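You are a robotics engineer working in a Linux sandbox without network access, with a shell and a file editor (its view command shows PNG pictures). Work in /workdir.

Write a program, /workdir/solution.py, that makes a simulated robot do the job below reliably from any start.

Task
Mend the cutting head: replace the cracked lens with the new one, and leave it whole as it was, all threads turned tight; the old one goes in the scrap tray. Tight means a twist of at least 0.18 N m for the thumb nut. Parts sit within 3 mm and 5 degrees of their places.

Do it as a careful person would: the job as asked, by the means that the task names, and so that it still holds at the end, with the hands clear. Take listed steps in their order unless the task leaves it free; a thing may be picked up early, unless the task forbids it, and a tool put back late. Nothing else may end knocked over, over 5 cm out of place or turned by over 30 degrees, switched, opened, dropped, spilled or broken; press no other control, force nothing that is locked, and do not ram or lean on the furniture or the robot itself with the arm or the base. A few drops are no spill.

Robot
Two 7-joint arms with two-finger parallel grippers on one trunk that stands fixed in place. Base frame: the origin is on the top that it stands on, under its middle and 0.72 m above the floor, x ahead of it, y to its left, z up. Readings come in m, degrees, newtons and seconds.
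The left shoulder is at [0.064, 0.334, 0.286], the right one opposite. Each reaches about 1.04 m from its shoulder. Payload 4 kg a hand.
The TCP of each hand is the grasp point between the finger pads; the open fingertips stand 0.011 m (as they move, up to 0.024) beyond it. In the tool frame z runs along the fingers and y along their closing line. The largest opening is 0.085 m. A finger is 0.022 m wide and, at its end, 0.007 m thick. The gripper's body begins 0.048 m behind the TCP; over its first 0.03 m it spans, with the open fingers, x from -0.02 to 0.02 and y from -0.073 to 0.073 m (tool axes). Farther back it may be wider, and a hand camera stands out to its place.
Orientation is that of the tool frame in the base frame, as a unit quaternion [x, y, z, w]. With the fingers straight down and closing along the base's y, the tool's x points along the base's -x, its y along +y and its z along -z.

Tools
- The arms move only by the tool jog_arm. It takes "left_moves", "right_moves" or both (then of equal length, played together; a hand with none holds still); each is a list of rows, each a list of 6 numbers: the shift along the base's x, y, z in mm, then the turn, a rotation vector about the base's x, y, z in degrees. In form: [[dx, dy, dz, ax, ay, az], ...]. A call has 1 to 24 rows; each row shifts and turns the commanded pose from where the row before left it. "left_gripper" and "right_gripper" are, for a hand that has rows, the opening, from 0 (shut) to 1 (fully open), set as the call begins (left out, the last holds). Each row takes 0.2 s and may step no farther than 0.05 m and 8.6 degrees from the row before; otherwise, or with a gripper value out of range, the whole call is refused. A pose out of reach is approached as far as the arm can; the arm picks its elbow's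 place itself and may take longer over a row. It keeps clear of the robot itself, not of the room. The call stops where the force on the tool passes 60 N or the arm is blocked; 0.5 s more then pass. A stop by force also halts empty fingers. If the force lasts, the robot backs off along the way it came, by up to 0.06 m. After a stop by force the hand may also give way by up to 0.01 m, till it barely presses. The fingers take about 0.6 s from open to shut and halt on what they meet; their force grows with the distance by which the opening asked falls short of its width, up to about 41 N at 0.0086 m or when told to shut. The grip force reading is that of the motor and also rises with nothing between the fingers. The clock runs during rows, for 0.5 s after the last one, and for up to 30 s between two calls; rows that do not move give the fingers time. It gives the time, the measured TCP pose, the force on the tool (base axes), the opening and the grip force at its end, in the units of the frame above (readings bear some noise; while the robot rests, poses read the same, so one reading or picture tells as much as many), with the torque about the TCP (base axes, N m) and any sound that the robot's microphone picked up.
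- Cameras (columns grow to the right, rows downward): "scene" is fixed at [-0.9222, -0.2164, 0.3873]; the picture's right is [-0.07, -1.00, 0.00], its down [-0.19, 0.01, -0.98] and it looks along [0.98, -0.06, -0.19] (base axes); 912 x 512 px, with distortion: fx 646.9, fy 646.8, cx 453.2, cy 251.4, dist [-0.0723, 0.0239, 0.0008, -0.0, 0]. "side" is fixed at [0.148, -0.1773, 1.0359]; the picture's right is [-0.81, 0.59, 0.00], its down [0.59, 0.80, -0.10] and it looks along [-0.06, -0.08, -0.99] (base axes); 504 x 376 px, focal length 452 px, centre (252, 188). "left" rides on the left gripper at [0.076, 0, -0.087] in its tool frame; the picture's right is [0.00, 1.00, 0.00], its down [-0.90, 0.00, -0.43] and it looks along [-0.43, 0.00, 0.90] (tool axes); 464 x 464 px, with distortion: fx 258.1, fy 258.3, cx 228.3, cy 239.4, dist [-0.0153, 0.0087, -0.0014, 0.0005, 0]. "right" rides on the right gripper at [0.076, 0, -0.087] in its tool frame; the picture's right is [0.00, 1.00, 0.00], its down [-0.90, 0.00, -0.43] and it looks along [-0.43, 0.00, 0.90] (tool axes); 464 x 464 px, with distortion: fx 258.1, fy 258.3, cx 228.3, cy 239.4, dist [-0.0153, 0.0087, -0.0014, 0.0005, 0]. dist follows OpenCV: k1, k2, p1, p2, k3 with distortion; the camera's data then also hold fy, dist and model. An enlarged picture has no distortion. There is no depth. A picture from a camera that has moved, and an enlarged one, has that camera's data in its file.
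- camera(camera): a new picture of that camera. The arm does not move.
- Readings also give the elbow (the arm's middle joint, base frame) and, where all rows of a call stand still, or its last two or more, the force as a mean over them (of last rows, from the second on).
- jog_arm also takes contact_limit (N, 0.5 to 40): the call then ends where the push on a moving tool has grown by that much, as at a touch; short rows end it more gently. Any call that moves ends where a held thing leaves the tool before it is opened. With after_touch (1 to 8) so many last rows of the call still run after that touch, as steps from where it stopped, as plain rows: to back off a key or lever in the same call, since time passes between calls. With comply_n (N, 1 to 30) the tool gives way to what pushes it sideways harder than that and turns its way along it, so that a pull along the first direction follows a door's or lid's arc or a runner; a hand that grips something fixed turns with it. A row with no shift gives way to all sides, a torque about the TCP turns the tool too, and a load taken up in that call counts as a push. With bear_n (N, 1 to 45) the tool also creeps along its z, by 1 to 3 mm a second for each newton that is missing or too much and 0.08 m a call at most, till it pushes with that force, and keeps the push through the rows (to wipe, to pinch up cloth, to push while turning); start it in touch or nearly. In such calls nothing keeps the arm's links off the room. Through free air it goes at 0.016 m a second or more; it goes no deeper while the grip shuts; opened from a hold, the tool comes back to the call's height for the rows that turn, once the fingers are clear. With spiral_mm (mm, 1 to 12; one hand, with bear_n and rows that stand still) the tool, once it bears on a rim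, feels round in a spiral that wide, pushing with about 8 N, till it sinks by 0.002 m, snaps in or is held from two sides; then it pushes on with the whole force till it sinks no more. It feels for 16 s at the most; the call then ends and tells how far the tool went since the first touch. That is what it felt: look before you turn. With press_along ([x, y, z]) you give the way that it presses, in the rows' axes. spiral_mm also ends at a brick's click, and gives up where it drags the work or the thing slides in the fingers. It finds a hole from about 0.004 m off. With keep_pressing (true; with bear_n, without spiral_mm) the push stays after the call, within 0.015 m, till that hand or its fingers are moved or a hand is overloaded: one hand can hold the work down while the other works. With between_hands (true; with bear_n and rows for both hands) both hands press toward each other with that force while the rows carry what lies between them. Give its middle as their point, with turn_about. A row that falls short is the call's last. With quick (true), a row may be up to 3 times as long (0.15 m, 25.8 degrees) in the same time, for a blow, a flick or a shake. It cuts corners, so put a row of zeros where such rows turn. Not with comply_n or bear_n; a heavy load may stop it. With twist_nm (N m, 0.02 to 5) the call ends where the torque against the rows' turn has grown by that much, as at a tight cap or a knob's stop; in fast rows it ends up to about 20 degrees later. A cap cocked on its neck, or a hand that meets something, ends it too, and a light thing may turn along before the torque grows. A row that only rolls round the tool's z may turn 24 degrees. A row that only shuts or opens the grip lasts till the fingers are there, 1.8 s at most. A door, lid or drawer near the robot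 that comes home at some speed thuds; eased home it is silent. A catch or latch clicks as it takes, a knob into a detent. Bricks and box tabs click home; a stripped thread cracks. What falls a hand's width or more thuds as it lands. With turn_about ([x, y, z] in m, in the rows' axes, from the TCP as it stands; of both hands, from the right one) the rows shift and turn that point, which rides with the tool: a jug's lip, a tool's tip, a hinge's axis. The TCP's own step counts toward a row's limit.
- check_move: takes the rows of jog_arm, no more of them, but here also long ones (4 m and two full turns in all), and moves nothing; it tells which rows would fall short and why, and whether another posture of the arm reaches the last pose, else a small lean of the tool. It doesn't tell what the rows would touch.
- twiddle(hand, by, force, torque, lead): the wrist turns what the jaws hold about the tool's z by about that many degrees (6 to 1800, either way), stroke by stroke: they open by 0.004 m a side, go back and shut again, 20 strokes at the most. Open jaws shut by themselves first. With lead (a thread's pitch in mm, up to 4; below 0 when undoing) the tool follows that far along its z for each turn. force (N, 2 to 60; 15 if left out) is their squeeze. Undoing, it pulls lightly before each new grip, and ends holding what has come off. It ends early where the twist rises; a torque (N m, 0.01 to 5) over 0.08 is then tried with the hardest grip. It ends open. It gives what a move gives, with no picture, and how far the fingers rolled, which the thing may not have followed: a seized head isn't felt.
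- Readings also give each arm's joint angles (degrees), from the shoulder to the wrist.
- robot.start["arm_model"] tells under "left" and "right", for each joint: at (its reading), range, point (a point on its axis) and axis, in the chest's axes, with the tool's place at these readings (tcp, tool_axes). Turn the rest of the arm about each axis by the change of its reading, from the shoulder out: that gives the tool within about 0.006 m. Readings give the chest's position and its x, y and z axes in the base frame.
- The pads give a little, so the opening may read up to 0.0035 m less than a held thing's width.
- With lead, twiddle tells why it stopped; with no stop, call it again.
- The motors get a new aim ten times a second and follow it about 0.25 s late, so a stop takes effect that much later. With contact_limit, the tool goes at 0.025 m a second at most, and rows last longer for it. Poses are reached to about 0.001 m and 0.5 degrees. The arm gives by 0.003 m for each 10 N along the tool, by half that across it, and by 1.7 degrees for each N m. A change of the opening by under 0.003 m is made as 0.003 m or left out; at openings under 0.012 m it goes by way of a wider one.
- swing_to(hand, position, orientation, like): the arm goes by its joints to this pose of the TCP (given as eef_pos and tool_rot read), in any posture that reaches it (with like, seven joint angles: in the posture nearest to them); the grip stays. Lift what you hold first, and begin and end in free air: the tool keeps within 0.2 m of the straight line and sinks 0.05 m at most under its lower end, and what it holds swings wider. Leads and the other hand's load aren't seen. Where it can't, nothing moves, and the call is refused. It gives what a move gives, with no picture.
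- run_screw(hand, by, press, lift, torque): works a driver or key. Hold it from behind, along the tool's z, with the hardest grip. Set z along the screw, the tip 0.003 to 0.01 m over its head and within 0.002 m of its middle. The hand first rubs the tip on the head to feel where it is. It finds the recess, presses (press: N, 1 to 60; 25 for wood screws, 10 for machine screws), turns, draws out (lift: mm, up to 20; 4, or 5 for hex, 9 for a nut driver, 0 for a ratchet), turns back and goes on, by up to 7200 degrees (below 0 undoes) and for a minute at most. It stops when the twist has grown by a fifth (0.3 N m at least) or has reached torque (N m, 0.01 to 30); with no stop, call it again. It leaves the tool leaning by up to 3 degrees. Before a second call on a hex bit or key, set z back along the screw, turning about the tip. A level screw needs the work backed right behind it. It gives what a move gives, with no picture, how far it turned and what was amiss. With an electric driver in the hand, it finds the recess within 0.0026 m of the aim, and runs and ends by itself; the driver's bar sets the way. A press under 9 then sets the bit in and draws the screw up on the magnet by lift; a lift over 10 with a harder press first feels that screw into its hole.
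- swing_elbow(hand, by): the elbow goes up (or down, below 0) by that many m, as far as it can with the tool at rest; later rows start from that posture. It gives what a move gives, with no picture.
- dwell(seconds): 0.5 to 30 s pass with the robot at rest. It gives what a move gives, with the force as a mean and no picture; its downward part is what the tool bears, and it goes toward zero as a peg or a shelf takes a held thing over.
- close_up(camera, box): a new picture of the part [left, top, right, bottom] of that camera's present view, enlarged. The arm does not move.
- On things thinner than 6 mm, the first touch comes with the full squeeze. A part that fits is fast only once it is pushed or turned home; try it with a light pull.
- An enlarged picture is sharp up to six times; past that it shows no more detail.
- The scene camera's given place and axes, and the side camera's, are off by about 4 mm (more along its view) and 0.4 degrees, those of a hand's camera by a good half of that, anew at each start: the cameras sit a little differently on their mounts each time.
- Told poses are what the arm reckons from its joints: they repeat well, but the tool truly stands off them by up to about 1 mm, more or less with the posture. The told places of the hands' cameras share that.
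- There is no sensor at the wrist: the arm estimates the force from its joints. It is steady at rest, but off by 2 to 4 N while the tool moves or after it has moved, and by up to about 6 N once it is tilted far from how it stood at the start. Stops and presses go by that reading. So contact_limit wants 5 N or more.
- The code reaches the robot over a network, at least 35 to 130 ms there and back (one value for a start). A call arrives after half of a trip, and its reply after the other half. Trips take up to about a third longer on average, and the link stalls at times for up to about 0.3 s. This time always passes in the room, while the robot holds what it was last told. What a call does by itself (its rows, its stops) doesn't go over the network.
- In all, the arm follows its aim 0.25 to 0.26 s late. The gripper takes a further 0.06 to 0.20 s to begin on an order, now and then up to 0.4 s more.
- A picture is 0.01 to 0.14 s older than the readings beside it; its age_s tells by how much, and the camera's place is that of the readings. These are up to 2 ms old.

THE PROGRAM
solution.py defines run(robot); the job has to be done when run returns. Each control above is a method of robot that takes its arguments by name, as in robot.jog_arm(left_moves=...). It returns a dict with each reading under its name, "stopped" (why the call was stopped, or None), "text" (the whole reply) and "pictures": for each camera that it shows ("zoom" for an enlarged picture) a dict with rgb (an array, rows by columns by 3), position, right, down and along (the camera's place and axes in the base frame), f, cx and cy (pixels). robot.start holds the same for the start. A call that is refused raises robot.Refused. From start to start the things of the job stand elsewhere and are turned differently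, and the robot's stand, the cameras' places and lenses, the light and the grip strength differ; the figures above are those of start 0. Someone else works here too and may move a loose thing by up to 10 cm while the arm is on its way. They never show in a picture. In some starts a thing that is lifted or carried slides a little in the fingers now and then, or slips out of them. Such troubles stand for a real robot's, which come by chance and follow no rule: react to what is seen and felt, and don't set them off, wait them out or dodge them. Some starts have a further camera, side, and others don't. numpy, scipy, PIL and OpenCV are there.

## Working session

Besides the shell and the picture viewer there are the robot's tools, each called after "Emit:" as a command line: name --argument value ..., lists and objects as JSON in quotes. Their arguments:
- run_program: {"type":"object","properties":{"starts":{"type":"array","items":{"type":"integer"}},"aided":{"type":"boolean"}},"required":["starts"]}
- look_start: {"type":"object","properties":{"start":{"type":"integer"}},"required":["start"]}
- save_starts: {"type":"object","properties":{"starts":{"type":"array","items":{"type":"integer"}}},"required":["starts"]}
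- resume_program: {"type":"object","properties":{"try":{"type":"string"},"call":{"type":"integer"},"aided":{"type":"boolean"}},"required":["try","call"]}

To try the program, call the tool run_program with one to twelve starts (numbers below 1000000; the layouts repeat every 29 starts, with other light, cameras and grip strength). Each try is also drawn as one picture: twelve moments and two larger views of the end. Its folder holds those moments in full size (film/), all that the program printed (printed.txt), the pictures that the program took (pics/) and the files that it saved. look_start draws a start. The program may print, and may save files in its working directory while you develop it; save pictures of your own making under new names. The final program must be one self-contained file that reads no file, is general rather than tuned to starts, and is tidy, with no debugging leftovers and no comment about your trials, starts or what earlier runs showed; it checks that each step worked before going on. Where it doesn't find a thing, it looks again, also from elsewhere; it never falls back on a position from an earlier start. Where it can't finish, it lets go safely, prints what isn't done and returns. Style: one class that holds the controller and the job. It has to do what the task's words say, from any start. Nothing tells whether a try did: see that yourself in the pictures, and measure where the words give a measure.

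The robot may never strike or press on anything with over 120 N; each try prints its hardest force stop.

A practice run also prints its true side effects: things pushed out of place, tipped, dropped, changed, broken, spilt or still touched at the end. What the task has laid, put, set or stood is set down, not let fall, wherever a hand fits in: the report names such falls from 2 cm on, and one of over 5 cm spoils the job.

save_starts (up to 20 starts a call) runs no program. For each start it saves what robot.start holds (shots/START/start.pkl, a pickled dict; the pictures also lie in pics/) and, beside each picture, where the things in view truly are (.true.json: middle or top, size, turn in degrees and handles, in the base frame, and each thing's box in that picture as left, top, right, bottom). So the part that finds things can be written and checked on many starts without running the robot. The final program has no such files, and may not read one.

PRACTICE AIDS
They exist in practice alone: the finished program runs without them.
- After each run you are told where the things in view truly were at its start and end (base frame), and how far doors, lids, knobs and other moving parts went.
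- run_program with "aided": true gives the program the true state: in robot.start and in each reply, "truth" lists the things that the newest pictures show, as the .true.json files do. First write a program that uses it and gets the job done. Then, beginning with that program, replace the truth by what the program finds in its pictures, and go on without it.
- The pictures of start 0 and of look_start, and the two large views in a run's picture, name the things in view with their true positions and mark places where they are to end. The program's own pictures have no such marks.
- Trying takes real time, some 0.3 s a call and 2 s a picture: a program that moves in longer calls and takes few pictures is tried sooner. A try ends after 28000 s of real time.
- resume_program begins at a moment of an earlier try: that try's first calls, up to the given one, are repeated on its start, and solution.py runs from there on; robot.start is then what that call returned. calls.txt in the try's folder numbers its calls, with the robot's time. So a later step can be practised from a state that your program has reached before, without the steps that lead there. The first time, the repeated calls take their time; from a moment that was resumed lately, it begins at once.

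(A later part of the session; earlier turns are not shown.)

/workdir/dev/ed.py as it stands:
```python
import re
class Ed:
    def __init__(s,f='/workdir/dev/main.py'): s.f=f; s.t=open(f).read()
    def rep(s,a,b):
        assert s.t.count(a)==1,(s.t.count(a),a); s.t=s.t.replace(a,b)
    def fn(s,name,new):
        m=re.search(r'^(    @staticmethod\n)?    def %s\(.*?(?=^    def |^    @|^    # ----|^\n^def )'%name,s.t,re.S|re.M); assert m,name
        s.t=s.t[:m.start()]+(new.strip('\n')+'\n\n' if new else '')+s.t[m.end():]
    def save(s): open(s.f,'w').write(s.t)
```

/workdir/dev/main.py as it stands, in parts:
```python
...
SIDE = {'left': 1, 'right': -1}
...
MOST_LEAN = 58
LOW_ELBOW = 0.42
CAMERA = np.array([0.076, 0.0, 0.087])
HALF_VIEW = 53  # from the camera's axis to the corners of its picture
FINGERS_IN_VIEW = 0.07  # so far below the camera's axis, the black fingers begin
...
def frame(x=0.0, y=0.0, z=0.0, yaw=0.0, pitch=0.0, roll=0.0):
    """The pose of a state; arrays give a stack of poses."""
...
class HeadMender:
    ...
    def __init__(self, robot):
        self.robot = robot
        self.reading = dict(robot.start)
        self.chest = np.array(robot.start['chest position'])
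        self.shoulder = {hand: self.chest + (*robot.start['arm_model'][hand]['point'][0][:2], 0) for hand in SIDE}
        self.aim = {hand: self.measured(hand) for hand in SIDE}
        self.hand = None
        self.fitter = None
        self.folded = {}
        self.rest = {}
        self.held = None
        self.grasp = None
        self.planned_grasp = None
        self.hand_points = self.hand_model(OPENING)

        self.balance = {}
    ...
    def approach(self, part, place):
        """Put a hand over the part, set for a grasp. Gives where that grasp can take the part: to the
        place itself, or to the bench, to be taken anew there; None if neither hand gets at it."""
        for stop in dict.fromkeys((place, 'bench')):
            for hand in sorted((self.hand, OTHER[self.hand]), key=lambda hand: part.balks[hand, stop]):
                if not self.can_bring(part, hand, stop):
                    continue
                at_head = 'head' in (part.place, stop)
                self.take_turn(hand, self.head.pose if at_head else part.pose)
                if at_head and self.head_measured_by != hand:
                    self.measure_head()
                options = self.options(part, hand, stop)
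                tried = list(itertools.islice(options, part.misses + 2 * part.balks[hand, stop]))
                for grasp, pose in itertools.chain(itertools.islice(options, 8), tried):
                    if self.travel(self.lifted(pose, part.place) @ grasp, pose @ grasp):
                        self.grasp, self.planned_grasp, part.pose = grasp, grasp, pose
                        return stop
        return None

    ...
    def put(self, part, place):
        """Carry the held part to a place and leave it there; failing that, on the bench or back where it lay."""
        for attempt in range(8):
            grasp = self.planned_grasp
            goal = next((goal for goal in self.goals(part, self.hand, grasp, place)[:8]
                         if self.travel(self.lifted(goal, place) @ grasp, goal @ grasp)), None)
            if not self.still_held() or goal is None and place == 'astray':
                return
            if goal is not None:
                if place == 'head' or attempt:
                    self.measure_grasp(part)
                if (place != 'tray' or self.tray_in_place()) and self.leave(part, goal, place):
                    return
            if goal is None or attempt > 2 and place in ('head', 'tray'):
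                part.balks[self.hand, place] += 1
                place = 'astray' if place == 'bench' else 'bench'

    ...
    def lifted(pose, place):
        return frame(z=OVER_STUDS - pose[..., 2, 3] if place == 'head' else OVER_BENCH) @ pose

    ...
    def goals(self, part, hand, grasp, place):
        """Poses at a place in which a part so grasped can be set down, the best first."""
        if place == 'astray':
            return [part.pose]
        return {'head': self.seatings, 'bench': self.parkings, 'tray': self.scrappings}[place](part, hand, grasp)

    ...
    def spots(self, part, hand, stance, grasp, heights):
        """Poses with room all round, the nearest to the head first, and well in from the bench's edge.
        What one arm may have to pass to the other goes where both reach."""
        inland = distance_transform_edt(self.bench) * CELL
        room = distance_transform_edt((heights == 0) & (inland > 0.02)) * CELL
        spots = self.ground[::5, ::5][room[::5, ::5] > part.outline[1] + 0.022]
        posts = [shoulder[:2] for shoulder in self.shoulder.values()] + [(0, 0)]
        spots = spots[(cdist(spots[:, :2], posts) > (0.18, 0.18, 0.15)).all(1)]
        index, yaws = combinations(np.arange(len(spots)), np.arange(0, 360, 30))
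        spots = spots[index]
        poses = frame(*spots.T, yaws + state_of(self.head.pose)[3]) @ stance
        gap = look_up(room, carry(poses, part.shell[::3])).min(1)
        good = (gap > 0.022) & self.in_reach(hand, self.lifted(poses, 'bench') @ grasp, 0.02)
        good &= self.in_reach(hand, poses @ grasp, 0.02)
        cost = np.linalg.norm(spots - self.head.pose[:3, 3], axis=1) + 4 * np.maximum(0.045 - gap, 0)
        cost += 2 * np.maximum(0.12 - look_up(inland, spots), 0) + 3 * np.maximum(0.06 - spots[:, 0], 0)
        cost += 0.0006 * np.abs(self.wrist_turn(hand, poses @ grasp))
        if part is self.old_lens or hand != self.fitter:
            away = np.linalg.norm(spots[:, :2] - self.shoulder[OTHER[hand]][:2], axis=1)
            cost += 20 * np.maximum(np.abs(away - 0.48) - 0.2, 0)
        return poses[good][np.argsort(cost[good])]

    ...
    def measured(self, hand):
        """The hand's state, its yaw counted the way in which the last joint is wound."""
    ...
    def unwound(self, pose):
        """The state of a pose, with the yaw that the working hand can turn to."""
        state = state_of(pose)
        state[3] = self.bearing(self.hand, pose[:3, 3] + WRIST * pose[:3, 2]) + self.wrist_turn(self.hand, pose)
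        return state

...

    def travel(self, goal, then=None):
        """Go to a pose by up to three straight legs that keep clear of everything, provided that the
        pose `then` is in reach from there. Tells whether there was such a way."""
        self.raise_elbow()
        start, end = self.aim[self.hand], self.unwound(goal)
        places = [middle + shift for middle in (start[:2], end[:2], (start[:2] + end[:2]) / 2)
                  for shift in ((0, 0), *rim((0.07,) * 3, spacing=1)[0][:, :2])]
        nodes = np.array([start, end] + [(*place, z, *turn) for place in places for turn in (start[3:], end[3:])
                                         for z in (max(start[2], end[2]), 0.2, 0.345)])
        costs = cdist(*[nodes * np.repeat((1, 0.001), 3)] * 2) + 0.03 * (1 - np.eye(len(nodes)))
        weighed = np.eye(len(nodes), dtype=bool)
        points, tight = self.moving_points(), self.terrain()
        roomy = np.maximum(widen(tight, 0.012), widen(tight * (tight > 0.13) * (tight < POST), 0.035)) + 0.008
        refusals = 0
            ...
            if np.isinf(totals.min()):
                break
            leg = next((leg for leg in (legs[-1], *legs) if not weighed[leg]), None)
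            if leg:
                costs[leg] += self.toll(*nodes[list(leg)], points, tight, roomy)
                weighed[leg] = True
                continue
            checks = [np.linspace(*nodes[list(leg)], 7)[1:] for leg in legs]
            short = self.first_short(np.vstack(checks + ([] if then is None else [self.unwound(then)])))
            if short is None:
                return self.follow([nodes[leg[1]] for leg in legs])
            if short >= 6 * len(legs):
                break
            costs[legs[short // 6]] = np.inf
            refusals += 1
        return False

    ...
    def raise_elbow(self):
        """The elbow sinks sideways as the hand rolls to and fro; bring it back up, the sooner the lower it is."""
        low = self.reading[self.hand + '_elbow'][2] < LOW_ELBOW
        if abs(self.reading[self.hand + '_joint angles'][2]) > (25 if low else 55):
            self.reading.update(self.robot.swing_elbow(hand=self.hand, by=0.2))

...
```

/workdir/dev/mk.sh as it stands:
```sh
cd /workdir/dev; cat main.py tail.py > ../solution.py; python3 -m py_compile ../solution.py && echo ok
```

```bash
cd /workdir/dev; cat > e_.py <<'EOF'
from ed import Ed
e=Ed()
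e.rep("LOW_ELBOW = 0.42\n","LOW_ELBOW = 0.42\nLEEWAY = 0.004  # with less room beside a post, the arm may swing its elbow down to keep clear\n")
e.rep("""        self.aim = {hand: self.measured(hand) for hand in SIDE}
        self.hand = None
""","""        self.posts = np.array([self.shoulder['left'][:2], self.shoulder['right'][:2], (0, 0)])
        self.aim = {hand: self.measured(hand) for hand in SIDE}
        self.hand = None
""")
e.rep("""        posts = [shoulder[:2] for shoulder in self.shoulder.values()] + [(0, 0)]
        spots = spots[(cdist(spots[:, :2], posts) >""","""        spots = spots[(cdist(spots[:, :2], self.posts) >""")
e.rep("if self.travel(self.lifted(pose, part.place) @ grasp, pose @ grasp):","if self.travel(self.lifted(pose, part.place) @ grasp, pose @ grasp, LEEWAY * (part.misses < 2)):")
e.rep("""            grasp = self.planned_grasp
            goal = next((goal for goal in self.goals(part, self.hand, grasp, place)[:8]
                         if self.travel(self.lifted(goal, place) @ grasp, goal @ grasp)), None)""",
"""            grasp, leeway = self.planned_grasp, LEEWAY * (place != 'astray')
            goal = next((goal for goal in self.goals(part, self.hand, grasp, place)[:8]
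                         if self.travel(self.lifted(goal, place) @ grasp, goal @ grasp, leeway)), None)""")
e.rep('''    def travel(self, goal, then=None):
        """Go to a pose by up to three straight legs that keep clear of everything, provided that the
        pose `then` is in reach from there. Tells whether there was such a way."""
        self.raise_elbow()
        start, end = self.aim[self.hand], self.unwound(goal)
''','''    def travel(self, goal, then=None, leeway=0.0):
        """Go to a pose by up to three straight legs that keep clear of everything, provided that the pose
        `then` is in reach from there, with leeway toward the nearest post. Tells whether there was such a way."""
        self.raise_elbow()
        start, end, onward = self.aim[self.hand], self.unwound(goal), []
        if then is not None:
            toward = min(self.posts - then[:2, 3], key=np.linalg.norm)
            onward = [self.unwound(frame(*toward * shift / np.linalg.norm(toward)) @ then) for shift in (0, leeway)]
''')
e.rep("np.vstack(checks + ([] if then is None else [self.unwound(then)]))","np.vstack(checks + onward)")
e.save()
EOF
python3 e_.py; awk 'length>120' main.py; sh mk.sh; cd ..; for f in runs/0{29,31,34}_*/log.txt; do n=$(echo $f | sed 's/.*start//; s/\/.*//'); echo "L$((n%29)) $(grep -c 'travel FAILED' $f) $(grep 'approach \(cracked\|new\)' $f | sed 's/.*approach \(.\).*via \([a-zA-Z]*\) grasp \[\([^ ]*\) [^ ]* [^ ]* [^ ]* \([^ ]*\).*/\1:\2(\3,\4)/' | tr '\n' ' ')"; done | sort -V | uniq
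```

```text
ok
L0 0 c:tray(-1.7,-6.0) n:head(0.0,-0.0) 
L1 1 c:tray(-4.9,-18.0) n:head(-1.7,-6.0) 
L2 0 c:tray(0.0,-0.0) n:head(0.0,-0.0) 
L3 0 c:tray(0.0,-0.0) n:head(0.0,-0.0) 
L4 0 c:tray(-1.7,-6.0) n:head(0.0,-0.0) 
L5 0 c:tray(-1.7,-6.0) n:head(0.0,-0.0) 
L6 1 c:tray(-4.9,-18.0) n:head(0.0,-0.0) 
L7 0 c:tray(-1.7,-6.0) n:head(0.0,-0.0) 
L8 0 c:tray(0.0,-0.0) c:tray(0.0,-0.0) n:head(0.0,-0.0) 
L8 0 c:tray(0.0,-0.0) n:head(0.0,-0.0) 
L9 0 c:tray(-3.3,-12.0) n:head(0.0,-0.0) 
L10 1 c:tray(-1.7,-6.0) n:head(-30.0,-0.0) 
L10 1 c:tray(-1.7,-6.0) n:head(-30.0,-0.0) n:head(-30.0,-0.0) 
L11 0 c:tray(0.0,-0.0) n:head(0.0,-0.0) 
L12 1 c:tray(-4.9,-18.0) n:head(0.0,-0.0) 
L13 1 c:tray(-3.3,-12.0) n:head(0.0,-0.0) 
L17 2 c:tray(-4.9,-18.0) n:head(1.7,6.0) 
L18 2 c:tray(-3.3,-12.0) n:head(-3.3,-12.0) n:head(-4.9,-18.0) 
L18 3 c:tray(-3.3,-12.0) n:head(-13.7,-6.0) 
L19 1 c:tray(-3.3,-12.0) n:head(0.0,-0.0) 
L19 1 c:tray(-4.9,-18.0) n:head(-1.7,-6.0) 
L20 0 c:tray(-8.0,-30.0) n:head(0.0,-0.0) n:head(0.0,-0.0) 
L21 1 c:tray(-3.3,-12.0) n:head(0.0,-0.0) 
L22 0 c:tray(-1.7,-6.0) n:head(0.0,-0.0) 
L23 0 
L24 1 c:tray(-3.3,-12.0) n:head(0.0,-0.0) 
L24 1 c:tray(-3.3,-12.0) n:head(1.7,6.0) 
L25 0 c:tray(-1.7,-6.0) c:tray(-1.7,-6.0) n:head(0.0,-0.0) 
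L26 0 c:tray(-1.7,-6.0) n:head(0.0,-0.0) 
L26 2 c:tray(-1.7,-6.0) n:head(0.0,-0.0) 
L27 1 c:tray(-4.9,-18.0) n:head(0.0,-0.0) 
L28 1 c:tray(-8.0,-30.0) c:tray(0.0,-0.0) n:head(-1.7,-6.0) 
```

Emit:
run_program --starts '[2060,2065,2069,2072,2076,2077,2086,2087,2068,2079]' --aided true

```text
start 2060: the program ran to its end; ended at 1032 s after 797 calls; force stops 0; side effects: none; picture: runs/036_start2060/film.png
truly, at the start (base frame, m): new lens middle [0.344, 0.281, 0.006], turned -144.0 degrees; spacer plate middle [0.22, 0.37, 0.053], turned 90.0 degrees; window cell middle [0.22, 0.37, 0.064], turned 90.0 degrees; nozzle block middle [0.22, 0.37, 0.086], turned 90.0 degrees; thumb nut middle [0.22, 0.336, 0.101], turned 90.0 degrees; thumb nut middle [0.22, 0.404, 0.101], turned 90.0 degrees; cracked lens middle [0.22, 0.37, 0.042], turned 90.0 degrees; scrap top [0.172, 0.508, 0.004], turned 115.0 degrees; red lead middle [0.32, -0.118, 0.003]; purple lead middle [0.24, -0.118, 0.003]; red plug middle [0.341, -0.226, 0.006], turned 180.0 degrees; red plug middle [0.299, -0.226, 0.006], turned 180.0 degrees; blue lead middle [0.16, -0.118, 0.003]; purple plug middle [0.261, -0.229, 0.006], turned 180.0 degrees; purple plug middle [0.219, -0.229, 0.006], turned 180.0 degrees; scrap tray middle [0.172, 0.508, 0.015], turned 115.0 degrees
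truly, at the end (base frame, m): new lens middle [0.22, 0.37, 0.042], turned -90.0 degrees; spacer plate middle [0.22, 0.37, 0.053], turned 90.0 degrees; window cell middle [0.22, 0.37, 0.064], turned 90.0 degrees; nozzle block middle [0.22, 0.371, 0.086], turned 90.0 degrees; thumb nut middle [0.22, 0.336, 0.101], turned 110.0 degrees; thumb nut middle [0.22, 0.404, 0.101], turned 50.0 degrees; cracked lens middle [0.173, 0.507, 0.01], turned 86.0 degrees; scrap top [0.172, 0.508, 0.004], turned 115.0 degrees; leaflet middle [-0.145, 0.445, 0.133], turned 94.0 degrees; red plug middle [0.341, -0.226, 0.006], turned 180.0 degrees; red plug middle [0.299, -0.226, 0.006], turned 180.0 degrees; purple plug middle [0.261, -0.229, 0.006], turned 180.0 degrees; purple plug middle [0.219, -0.229, 0.006], turned 180.0 degrees; red lead middle [0.32, -0.118, 0.003]; blue plug middle [0.181, -0.228, 0.007], turned 180.0 degrees; purple lead middle [0.24, -0.118, 0.003]
The cutting head is mended.

start 2065: the program ran to its end; ended at 961 s after 760 calls; force stops 0; side effects: none; picture: runs/036_start2065/film.png
truly, at the start (base frame, m): new lens middle [0.114, -0.146, 0.006], turned 104.0 degrees; spacer plate middle [0.177, -0.276, 0.053], turned -45.0 degrees; window cell middle [0.177, -0.276, 0.064], turned -45.0 degrees; nozzle block middle [0.177, -0.276, 0.086], turned -45.0 degrees; thumb nut middle [0.153, -0.252, 0.101], turned -45.0 degrees; thumb nut middle [0.201, -0.3, 0.101], turned -45.0 degrees; cracked lens middle [0.177, -0.276, 0.042], turned -45.0 degrees; scrap top [0.326, -0.474, 0.004], turned -28.0 degrees; scrap tray middle [0.326, -0.474, 0.015], turned -28.0 degrees; leaflet middle [0.455, -0.17, 0.133], turned -41.0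 degrees
truly, at the end (base frame, m): new lens middle [0.176, -0.276, 0.042], turned 135.0 degrees; spacer plate middle [0.177, -0.276, 0.053], turned -45.0 degrees; window cell middle [0.177, -0.276, 0.064], turned -45.0 degrees; nozzle block middle [0.177, -0.276, 0.086], turned -45.0 degrees; thumb nut middle [0.153, -0.252, 0.101], turned -94.0 degrees; thumb nut middle [0.201, -0.3, 0.101], turned -137.0 degrees; cracked lens middle [0.326, -0.476, 0.01], turned 122.0 degrees; scrap top [0.326, -0.474, 0.004], turned -28.0 degrees
The cutting head is mended.

start 2069: the program ran to its end; ended at 1006 s after 805 calls; force stops 0; side effects: none; picture: runs/036_start2069/film.png
truly, at the start (base frame, m): new lens middle [0.1, -0.208, 0.006], turned 58.0 degrees; spacer plate middle [0.177, -0.276, 0.053], turned -45.0 degrees; window cell middle [0.177, -0.276, 0.064], turned -45.0 degrees; nozzle block middle [0.177, -0.276, 0.086], turned -45.0 degrees; thumb nut middle [0.153, -0.252, 0.101], turned -45.0 degrees; thumb nut middle [0.201, -0.3, 0.101], turned -45.0 degrees; cracked lens middle [0.177, -0.276, 0.042], turned -45.0 degrees; scrap top [0.408, -0.381, 0.004], turned -28.0 degrees; leaflet middle [0.334, -0.039, 0.133], turned -46.0 degrees; scrap tray middle [0.408, -0.381, 0.015], turned -28.0 degrees
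truly, at the end (base frame, m): new lens middle [0.177, -0.275, 0.042], turned -45.0 degrees; spacer plate middle [0.177, -0.276, 0.053], turned -45.0 degrees; window cell middle [0.177, -0.276, 0.064], turned -45.0 degrees; nozzle block middle [0.177, -0.276, 0.086], turned -44.0 degrees; thumb nut middle [0.153, -0.252, 0.101], turned -91.0 degrees; thumb nut middle [0.201, -0.3, 0.101], turned -143.0 degrees; cracked lens middle [0.4, -0.376, 0.01], turned 123.0 degrees; scrap top [0.408, -0.381, 0.004], turned -28.0 degrees; leaflet middle [0.334, -0.039, 0.133], turned -46.0 degrees
The cutting head is mended.

start 2072: the program ran to its end; ended at 992 s after 765 calls; force stops 0; side effects: none; picture: runs/036_start2072/film.png
truly, at the start (base frame, m): new lens middle [0.042, -0.184, 0.006], turned 2.0 degrees; spacer plate middle [0.177, -0.276, 0.053], turned -45.0 degrees; window cell middle [0.177, -0.276, 0.064], turned -45.0 degrees; nozzle block middle [0.177, -0.276, 0.086], turned -45.0 degrees; thumb nut middle [0.153, -0.252, 0.101], turned -45.0 degrees; thumb nut middle [0.201, -0.3, 0.101], turned -45.0 degrees; cracked lens middle [0.177, -0.276, 0.042], turned -45.0 degrees; scrap top [0.292, -0.442, 0.004], turned -34.0 degrees; leaflet middle [0.422, -0.183, 0.133], turned -60.0 degrees; scrap tray middle [0.292, -0.442, 0.015], turned -34.0 degrees
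truly, at the end (base frame, m): new lens middle [0.177, -0.276, 0.042], turned 135.0 degrees; spacer plate middle [0.177, -0.276, 0.053], turned -45.0 degrees; window cell middle [0.177, -0.276, 0.064], turned -45.0 degrees; nozzle block middle [0.177, -0.276, 0.086], turned -45.0 degrees; thumb nut middle [0.153, -0.252, 0.101], turned -90.0 degrees; thumb nut middle [0.201, -0.3, 0.101], turned -135.0 degrees; cracked lens middle [0.291, -0.442, 0.01], turned 116.0 degrees; scrap top [0.292, -0.442, 0.004], turned -34.0 degrees
The cutting head is mended.

start 2076: the program ran to its end; ended at 992 s after 787 calls; force stops 0; side effects: none; picture: runs/036_start2076/film.png
truly, at the start (base frame, m): new lens middle [0.162, -0.37, 0.006], turned -173.0 degrees; spacer plate middle [0.177, -0.276, 0.053], turned -45.0 degrees; window cell middle [0.177, -0.276, 0.064], turned -45.0 degrees; nozzle block middle [0.177, -0.276, 0.086], turned -45.0 degrees; thumb nut middle [0.153, -0.252, 0.101], turned -45.0 degrees; thumb nut middle [0.201, -0.3, 0.101], turned -45.0 degrees; cracked lens middle [0.177, -0.276, 0.042], turned -45.0 degrees; scrap top [0.269, -0.481, 0.004], turned -57.0 degrees; leaflet middle [0.37, -0.158, 0.133], turned -32.0 degrees; scrap tray middle [0.269, -0.481, 0.015], turned -57.0 degrees
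truly, at the end (base frame, m): new lens middle [0.176, -0.276, 0.042], turned 135.0 degrees; spacer plate middle [0.178, -0.276, 0.053], turned -45.0 degrees; window cell middle [0.177, -0.276, 0.064], turned -45.0 degrees; nozzle block middle [0.177, -0.276, 0.086], turned -45.0 degrees; thumb nut middle [0.153, -0.252, 0.101], turned -109.0 degrees; thumb nut middle [0.201, -0.3, 0.101], turned -119.0 degrees; cracked lens middle [0.264, -0.469, 0.01], turned 124.0 degrees; scrap top [0.269, -0.481, 0.004], turned -57.0 degrees
The cutting head is mended.

start 2077: the program ran to its end; ended at 940 s after 750 calls; force stops 0; side effects: none; picture: runs/036_start2077/film.png
truly, at the start (base frame, m): new lens middle [0.258, -0.326, 0.006], turned -134.0 degrees; spacer plate middle [0.177, -0.276, 0.053], turned -45.0 degrees; window cell middle [0.177, -0.276, 0.064], turned -45.0 degrees; nozzle block middle [0.177, -0.276, 0.086], turned -45.0 degrees; thumb nut middle [0.153, -0.252, 0.101], turned -45.0 degrees; thumb nut middle [0.201, -0.3, 0.101], turned -45.0 degrees; cracked lens middle [0.177, -0.276, 0.042], turned -45.0 degrees; scrap top [0.352, -0.437, 0.004], turned -19.0 degrees; leaflet middle [0.359, -0.055, 0.133], turned -56.0 degrees; scrap tray middle [0.352, -0.437, 0.015], turned -19.0 degrees
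truly, at the end (base frame, m): new lens middle [0.177, -0.276, 0.042], turned -45.0 degrees; spacer plate middle [0.177, -0.276, 0.053], turned -45.0 degrees; window cell middle [0.177, -0.276, 0.064], turned -45.0 degrees; nozzle block middle [0.178, -0.276, 0.086], turned -45.0 degrees; thumb nut middle [0.153, -0.252, 0.101], turned -90.0 degrees; thumb nut middle [0.201, -0.3, 0.101], turned -135.0 degrees; cracked lens middle [0.342, -0.43, 0.01], turned 131.0 degrees; scrap top [0.352, -0.437, 0.004], turned -19.0 degrees; leaflet middle [0.359, -0.055, 0.133], turned -56.0 degrees
The cutting head is mended.

start 2086: the program ran to its end; ended at 928 s after 769 calls; force stops 0; side effects: none; picture: runs/036_start2086/film.png
truly, at the start (base frame, m): new lens middle [0.052, -0.16, 0.006], turned 37.0 degrees; spacer plate middle [0.177, -0.276, 0.053], turned -45.0 degrees; window cell middle [0.177, -0.276, 0.064], turned -45.0 degrees; nozzle block middle [0.177, -0.276, 0.086], turned -45.0 degrees; thumb nut middle [0.153, -0.252, 0.101], turned -45.0 degrees; thumb nut middle [0.201, -0.3, 0.101], turned -45.0 degrees; cracked lens middle [0.177, -0.276, 0.042], turned -45.0 degrees; scrap top [0.271, -0.498, 0.004], turned -54.0 degrees; leaflet middle [0.491, -0.108, 0.133], turned -28.0 degrees; scrap tray middle [0.271, -0.498, 0.015], turned -54.0 degrees
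truly, at the end (base frame, m): new lens middle [0.177, -0.276, 0.042], turned -45.0 degrees; spacer plate middle [0.177, -0.276, 0.053], turned -45.0 degrees; window cell middle [0.177, -0.276, 0.064], turned -45.0 degrees; nozzle block middle [0.177, -0.276, 0.086], turned -45.0 degrees; thumb nut middle [0.153, -0.252, 0.101], turned -90.0 degrees; thumb nut middle [0.201, -0.3, 0.101], turned -135.0 degrees; cracked lens middle [0.271, -0.498, 0.01], turned 96.0 degrees; scrap top [0.271, -0.498, 0.004], turned -54.0 degrees
The cutting head is mended.

start 2087: the program ran to its end; ended at 1115 s after 836 calls; force stops 0; side effects: none; picture: runs/036_start2087/film.png
truly, at the start (base frame, m): new lens middle [0.339, 0.228, 0.006], turned 4.0 degrees; spacer plate middle [0.22, 0.37, 0.053], turned 90.0 degrees; window cell middle [0.22, 0.37, 0.064], turned 90.0 degrees; nozzle block middle [0.22, 0.37, 0.086], turned 90.0 degrees; thumb nut middle [0.22, 0.336, 0.101], turned 90.0 degrees; thumb nut middle [0.22, 0.404, 0.101], turned 90.0 degrees; cracked lens middle [0.22, 0.37, 0.042], turned 90.0 degrees; red lead middle [0.32, -0.118, 0.003]; purple lead middle [0.24, -0.118, 0.003]; red plug middle [0.341, -0.226, 0.006], turned 180.0 degrees
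truly, at the end (base frame, m): new lens middle [0.22, 0.37, 0.042], turned 90.0 degrees; spacer plate middle [0.22, 0.37, 0.053], turned 90.0 degrees; window cell middle [0.22, 0.371, 0.064], turned 90.0 degrees; nozzle block middle [0.22, 0.37, 0.086], turned 90.0 degrees; thumb nut middle [0.22, 0.336, 0.101], turned 110.0 degrees; thumb nut middle [0.22, 0.404, 0.101], turned 48.0 degrees; cracked lens middle [0.11, 0.544, 0.01], turned -119.0 degrees; scrap top [0.106, 0.533, 0.004], turned 62.0 degrees
The cutting head is mended.

start 2068: the program ran to its end; ended at 834 s after 563 calls; force stops 0; side effects: none; picture: runs/036_start2068/film.png
truly, at the start (base frame, m): new lens middle [0.272, -0.165, 0.006], turned -143.0 degrees; spacer plate middle [0.22, 0.07, 0.053], turned 90.0 degrees; window cell middle [0.22, 0.07, 0.064], turned 90.0 degrees; nozzle block middle [0.22, 0.07, 0.086], turned 90.0 degrees; thumb nut middle [0.22, 0.036, 0.101], turned 90.0 degrees; thumb nut middle [0.22, 0.104, 0.101], turned 90.0 degrees; cracked lens middle [0.22, 0.07, 0.042], turned 90.0 degrees; scrap top [0.21, 0.263, 0.004], turned 101.0 degrees; scrap tray middle [0.21, 0.263, 0.015], turned 101.0 degrees
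truly, at the end (base frame, m): new lens middle [0.221, 0.07, 0.042], turned -90.0 degrees; spacer plate middle [0.22, 0.07, 0.053], turned 90.0 degrees; window cell middle [0.22, 0.071, 0.064], turned 90.0 degrees; nozzle block middle [0.22, 0.07, 0.086], turned 90.0 degrees; thumb nut middle [0.22, 0.036, 0.101], turned 101.0 degrees; thumb nut middle [0.22, 0.104, 0.101], turned 110.0 degrees; cracked lens middle [0.209, 0.259, 0.01], turned -79.0 degrees; scrap top [0.21, 0.263, 0.004], turned 101.0 degrees; scrap tray middle [0.21, 0.263, 0.015], turned 101.0 degrees; blue plug middle [0.139, -0.528, 0.007], turned 180.0 degrees; blue plug middle [0.181, -0.528, 0.007], turned 180.0 degrees
The cutting head is mended.

start 2079: the program ran to its end; ended at 820 s after 574 calls; force stops 0; side effects: none; picture: runs/036_start2079/film.png
truly, at the start (base frame, m): new lens middle [0.172, 0.205, 0.006], turned -77.0 degrees; spacer plate middle [0.22, 0.32, 0.053], turned 90.0 degrees; window cell middle [0.22, 0.32, 0.064], turned 90.0 degrees; nozzle block middle [0.22, 0.32, 0.086], turned 90.0 degrees; thumb nut middle [0.22, 0.286, 0.101], turned 90.0 degrees; thumb nut middle [0.22, 0.354, 0.101], turned 90.0 degrees; cracked lens middle [0.22, 0.32, 0.042], turned 90.0 degrees; scrap top [0.332, 0.526, 0.004], turned 84.0 degrees; scrap tray middle [0.332, 0.526, 0.015], turned 84.0 degrees; red lead middle [0.32, -0.168, 0.003]; purple lead middle [0.24, -0.168, 0.003]
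truly, at the end (base frame, m): new lens middle [0.22, 0.319, 0.042], turned -90.0 degrees; spacer plate middle [0.22, 0.32, 0.053], turned 90.0 degrees; window cell middle [0.22, 0.32, 0.064], turned 90.0 degrees; nozzle block middle [0.22, 0.32, 0.086], turned 90.0 degrees; thumb nut middle [0.22, 0.286, 0.101], turned 110.0 degrees; thumb nut middle [0.22, 0.354, 0.101], turned 111.0 degrees; cracked lens middle [0.332, 0.526, 0.01], turned 84.0 degrees; scrap top [0.332, 0.526, 0.004], turned 84.0 degrees; leaflet middle [-0.145, 0.421, 0.133], turned 78.0 degrees; red plug middle [0.341, -0.276, 0.006], turned 180.0 degrees; red plug middle [0.299, -0.276, 0.006], turned 180.0 degrees; purple plug middle [0.261, -0.279, 0.006], turned 180.0 degrees; red lead middle [0.32, -0.168, 0.003]; purple plug middle [0.219, -0.279, 0.006], turned 180.0 degrees; purple lead middle [0.24, -0.168, 0.003]; blue plug middle [0.181, -0.278, 0.007], turned 180.0 degrees
The cutting head is mended.
```

```bash
cd /workdir; cp dev/main.py dev/main_036.py; cp dev/main.py solution.py; for f in runs/036_*/log.txt; do n=$(echo $f | sed 's/.*start//; s/\/.*//'); echo "L$((n%29)) fail$(grep -c 'travel FAILED' $f) slip$(grep -c slipped $f) leant$(grep -c 'hardest press' $f) oor$(grep 'out of reach' $f | grep -vc raise_elbow) $(grep 'approach \(cracked\|new\)' $f | sed 's/.*approach \(.\).*via \([a-zA-Z]*\) grasp \[\([^ ]*\) [^ ]* [^ ]* [^ ]* \([^ ]*\).*/\1:\2(\3,\4)/' | tr '\n' ' ')"; done | sort -V
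```

```text
L1 fail0 slip0 leant0 oor0 c:tray(-4.9,-18.0) n:head(-22.0,-0.0) n:head(-1.7,-6.0) 
L6 fail1 slip0 leant0 oor0 c:tray(-4.9,-18.0) n:head(0.0,-0.0) 
L9 fail0 slip0 leant0 oor0 c:tray(-3.3,-12.0) n:head(0.0,-0.0) 
L10 fail3 slip1 leant0 oor0 c:tray(-1.7,-6.0) n:head(-25.3,-12.0) 
L13 fail1 slip0 leant0 oor0 c:tray(-3.3,-12.0) n:head(0.0,-0.0) 
L17 fail2 slip0 leant0 oor0 c:tray(-3.3,-12.0) n:head(1.7,6.0) 
L18 fail1 slip0 leant0 oor0 c:tray(-3.3,-12.0) n:head(-12.0,-0.0) 
L20 fail0 slip0 leant0 oor0 c:tray(-8.0,-30.0) n:head(0.0,-0.0) 
L27 fail4 slip0 leant0 oor0 c:tray(-4.9,-18.0) n:head(0.0,-0.0) n:head(-13.7,-6.0) 
L28 fail0 slip0 leant0 oor0 c:bench(-1.7,-6.0) n:head(-1.7,-6.0) c:tray(0.0,-0.0) 
```

```bash
cd /workdir; for s in 2069 2086 2077; do echo == $s; awk '/put cracked lens/{p=1} /put new lens head now head/{p=0} p' runs/036_start$s/log.txt | grep -v "pic \|> fit\|> locate" | sed 's/ F \[.*j3,7/ j/; s/left hand would fall short: //' | cut -c1-135 | grep -v "glide\|grip<" ; done
```

```text
== 2069
   > put cracked lens tray now tray cpu0.2
#348 451s l follow<travel [116.8 -188.4 83.8 -122.8 -12.0 0.7] j [-16 39] e61  
   > approach new lens -> head via head grasp [-25.3 0.0 28.4 0.0 -12.0 0.0] cpu0.2
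#353 457s l lower<pick [113.0 -186.4 28.0 -122.3 -12.0 0.2] j [-15 38] e58  
#355 460s l rise<pick [112.6 -187.0 83.5 -122.7 -12.0 0.1] j [-15 40] e61  
   > pick new lens True cpu0.1
#356 check(first_short<travel) 14 rows: row 13, 14 (row 13: the arm would meet the robot's body; short by 0.071 m and 0.0 degrees; no c
   > travel FAILED [158.4 -257.9 138.4 -44.9 -12.0 0.0] cpu0.0
#358 465s l follow<travel [194.2 -293.5 138.8 -225.0 -12.3 0.3] j [-37 140] e45  
   > measure_grasp [-25.8 -0.5 29.2 -0.7 -12.0 -0.0] cpu0.0
#366 472s l lower<thread_on [195.3 -293.6 117.3 -225.5 -11.9 -0.2] j [-36 140] e44  
#367 475s l lower<thread_on [195.1 -293.8 64.2 -225.5 -12.0 -0.2] j [-36 140] e42  
#369 479s l rise<leave [195.2 -293.5 140.6 -225.5 -12.0 -0.2] j [-36 141] e45  
== 2086
   > put cracked lens tray now tray cpu0.2
#351 454s l follow<travel [80.4 -168.7 86.2 -119.4 -9.9 2.4] j [-31 8] e61  
#352 455s l follow<travel [53.4 -157.4 81.6 -143.2 0.0 -0.0] j [-37 25] e59  
   > approach new lens -> head via head grasp [0.0 0.0 26.5 0.0 -0.0 0.0] cpu0.2
#355 459s l lower<pick [52.3 -160.7 26.3 -143.2 -0.1 -0.0] j [-33 22] e56  
#358 464s l rise<pick [52.9 -161.3 81.5 -143.6 -0.1 -0.0] j [-37 26] e58  
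   > pick new lens False cpu0.2
   > search new lens cpu0.8
#362 check(first_short<travel) 8 rows: row 8 (row 8: the arm would meet the other arm; short by 0.005 m and 0.0 degrees; no clear postu
   > travel FAILED [95.9 -197.5 83.4 38.5 -12.0 0.0] cpu0.0
#363 check(first_short<travel) 8 rows: row 5, 6, 7, 8 (row 5: the arm would meet the other arm; short by 0.011 m and 2.0 degrees; no cl
#364 check(first_short<travel) 14 rows: row 10, 11, 12, 13, 14 (row 10: the arm would meet the other arm; short by 0.007 m and 3.0 degr
#365 check(first_short<travel) 14 rows: row 11, 12, 13, 14 (row 11: the arm would meet the other arm; short by 0.011 m and 2.0 degrees;
#366 check(first_short<travel) 14 rows: row 6, 7, 8, 9, 10, 11, 12, 13, 14 (row 6: the arm would meet the other arm; short by 0.007 m a
#367 check(first_short<travel) 14 rows: row 11, 12, 13, 14 (row 11: the arm would meet the other arm; short by 0.012 m and 2.0 degrees;
#368 check(first_short<travel) 14 rows: row 5, 6, 7, 8, 9, 10, 11, 12, 13, 14 (row 5: the arm would meet the other arm; short by 0.011 
#369 check(first_short<travel) 20 rows: row 12, 13, 14, 15, 16, 17, 18, 19, 20 (row 12: the arm would meet the other arm; short by 0.00
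#370 check(first_short<travel) 14 rows: row 9, 10, 11, 12, 13, 14 (row 9: the arm would meet the other arm; short by 0.008 m and 0.0 de
   > travel FAILED [95.9 -197.5 83.4 -141.5 12.0 0.0] cpu0.0
#372 466s l follow<travel [109.3 -186.9 82.1 -141.3 -6.0 0.1] j [-39 34] e57  
   > approach new lens -> head via head grasp [-13.7 0.0 27.6 0.0 -6.0 0.0] cpu0.1
#374 469s l lower<pick [108.7 -187.5 27.3 -141.3 -5.9 0.1] j [-35 32] e55  
#376 473s l rise<pick [109.1 -186.7 83.4 -141.3 -5.9 0.1] j [-39 34] e57  
   > pick new lens True cpu0.1
#377 check(first_short<travel) 14 rows: row 13, 14 (row 13: the arm would meet the robot's body; short by 0.069 m and 0.0 degrees; no c
   > travel FAILED [167.1 -266.2 137.6 -45.0 -6.0 0.0] cpu0.1
#379 476s l follow<travel [186.3 -285.5 137.4 -225.3 -5.9 -0.0] j [-56 128] e47  
#380 478s l raise_elbow<follow [185.5 -286.1 137.5 -225.2 -6.0 -0.0] j [-21 141] e51  left hand out of reach, approached as far as the 
   > measure_grasp [-13.6 0.1 28.0 -0.0 -6.0 -0.0] cpu0.0
#386 483s l lower<thread_on [186.2 -285.6 116.4 -224.7 -6.0 -0.0] j [-21 140] e50  
#387 487s l lower<thread_on [186.3 -285.2 63.4 -224.7 -6.0 -0.0] j [-21 140] e48  
#389 490s l rise<leave [186.4 -285.0 139.4 -224.7 -6.0 0.1] j [-22 140] e51  
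== 2077
   > put cracked lens tray now tray cpu0.2
#348 465s l follow<travel [267.8 -314.0 81.1 -133.8 0.1 0.0] j [-10 58] e47  
   > approach new lens -> head via head grasp [-12.0 0.0 26.5 0.0 -0.0 0.0] cpu0.0
#353 470s l lower<pick [266.3 -316.8 25.6 -133.6 -0.4 -0.3] j [-11 57] e45  
#355 474s l rise<pick [266.7 -317.1 82.2 -133.6 -0.4 -0.3] j [-11 58] e47  
   > pick new lens True cpu0.1
#357 478s l follow<travel [167.6 -268.1 136.5 -44.9 -0.0 0.3] j [8 -31] e56  
   > measure_grasp [-12.6 0.3 26.5 -0.8 0.0 0.0] cpu0.0
#363 483s l lower<thread_on [168.4 -266.8 114.0 -45.4 -0.1 -0.1] j [7 -30] e56  
#364 487s l lower<thread_on [168.4 -267.1 62.8 -45.4 -0.0 -0.1] j [8 -29] e54  
#366 491s l rise<leave [167.8 -266.9 137.2 -45.4 0.1 0.1] j [8 -30] e56  
```

```bash
cd /workdir; cmp dev/main.py solution.py && echo same; grep -n "dbg\|truth\|open(\|imwrite\|print(" solution.py; awk '/def map_leaflet/,/- seeing/' solution.py; wc -l solution.py
```

```text
same
260:            print(f'Stopped: {trouble}.')
264:            print(f'The hand could not withdraw: {trouble}.')
272:        print('Not done: ' + '; '.join(undone) + '.' if undone else 'The cutting head is mended.')
454:            print(f'The {part.name} is turned down with {part.twist:.2f} N m.')
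1348:            print(f'The {self.held.name} has slipped out of the fingers.')
    def map_leaflet(self, pictures):
        """The leaflet leans back over its foot, so the cameras see under its top and not along its face.
        Where the map shows that foot, enter the real shape, leaning the way that the pictures show."""
        def match(poses, gap):
            outlines = (rim(np.add(LEAFLET_FOOT, (way, way, 0)), spacing=0.02)[0] for way in (-gap, gap))
            within, without = (look_up(covered, carry(poses, outline)).mean(-1) for outline in outlines)
            return 3 * within - without - 2

        def face(pose, low, high):
            x, rise = combinations(np.linspace(-high, high, 20) * LEAFLET_FOOT[0], np.linspace(low, high, 20))
            return carry(pose, np.c_[x, rise * LEAFLET_LEAN - LEAFLET_FOOT[1], rise * LEAFLET_TOP])

        def bench_shown(pose):
            return np.mean([sample(self.mask(picture, 'green'), project(picture, face(pose, 0.2, 0.93)[None]))
                            for picture in pictures])

        covered = cv2.GaussianBlur((self.relief > 0).astype(np.float32), (0, 0), 1)
        spots = self.ground[::6, ::6][(self.bench * distance_transform_edt(covered > 0.5) * CELL > 0.07)[::6, ::6]]
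        if not len(spots):
            return
        poses = frame(*spots.T, np.arange(0, 180, 4)[:, None]).reshape(-1, 4, 4)
        for step in (0.016, 0.008, 0.004):
            pose = poses[match(poses, step).argmax()]
            shifts = step * np.linspace(-1, 1, 9)
            poses = pose @ frame(*combinations(shifts, shifts, 0, 250 * shifts))
        pose, reverse = sorted(pose @ frame(yaw=np.array([0, 180])), key=bench_shown)
        if match(pose, 0.014) > 0.7 and 4 * bench_shown(pose) + 0.002 < bench_shown(reverse):
            heights = np.zeros(CELLS, np.float32)
            stamp(heights, carry(pose, rim(LEAFLET_FOOT)[0]), 0.004)
            for rise in np.linspace(0.01, 1, 100):
                stamp(heights, face(pose, rise - 0.01, 1), rise * LEAFLET_TOP)
            self.leaflet = widen(heights, 0.012) > 0
            self.relief[self.leaflet] = widen(heights, 0.005)[self.leaflet]
            self.crest = widen(self.clutter(), 0.06)

    # ---------------------------------------------------------------- seeing
1559 solution.py
```

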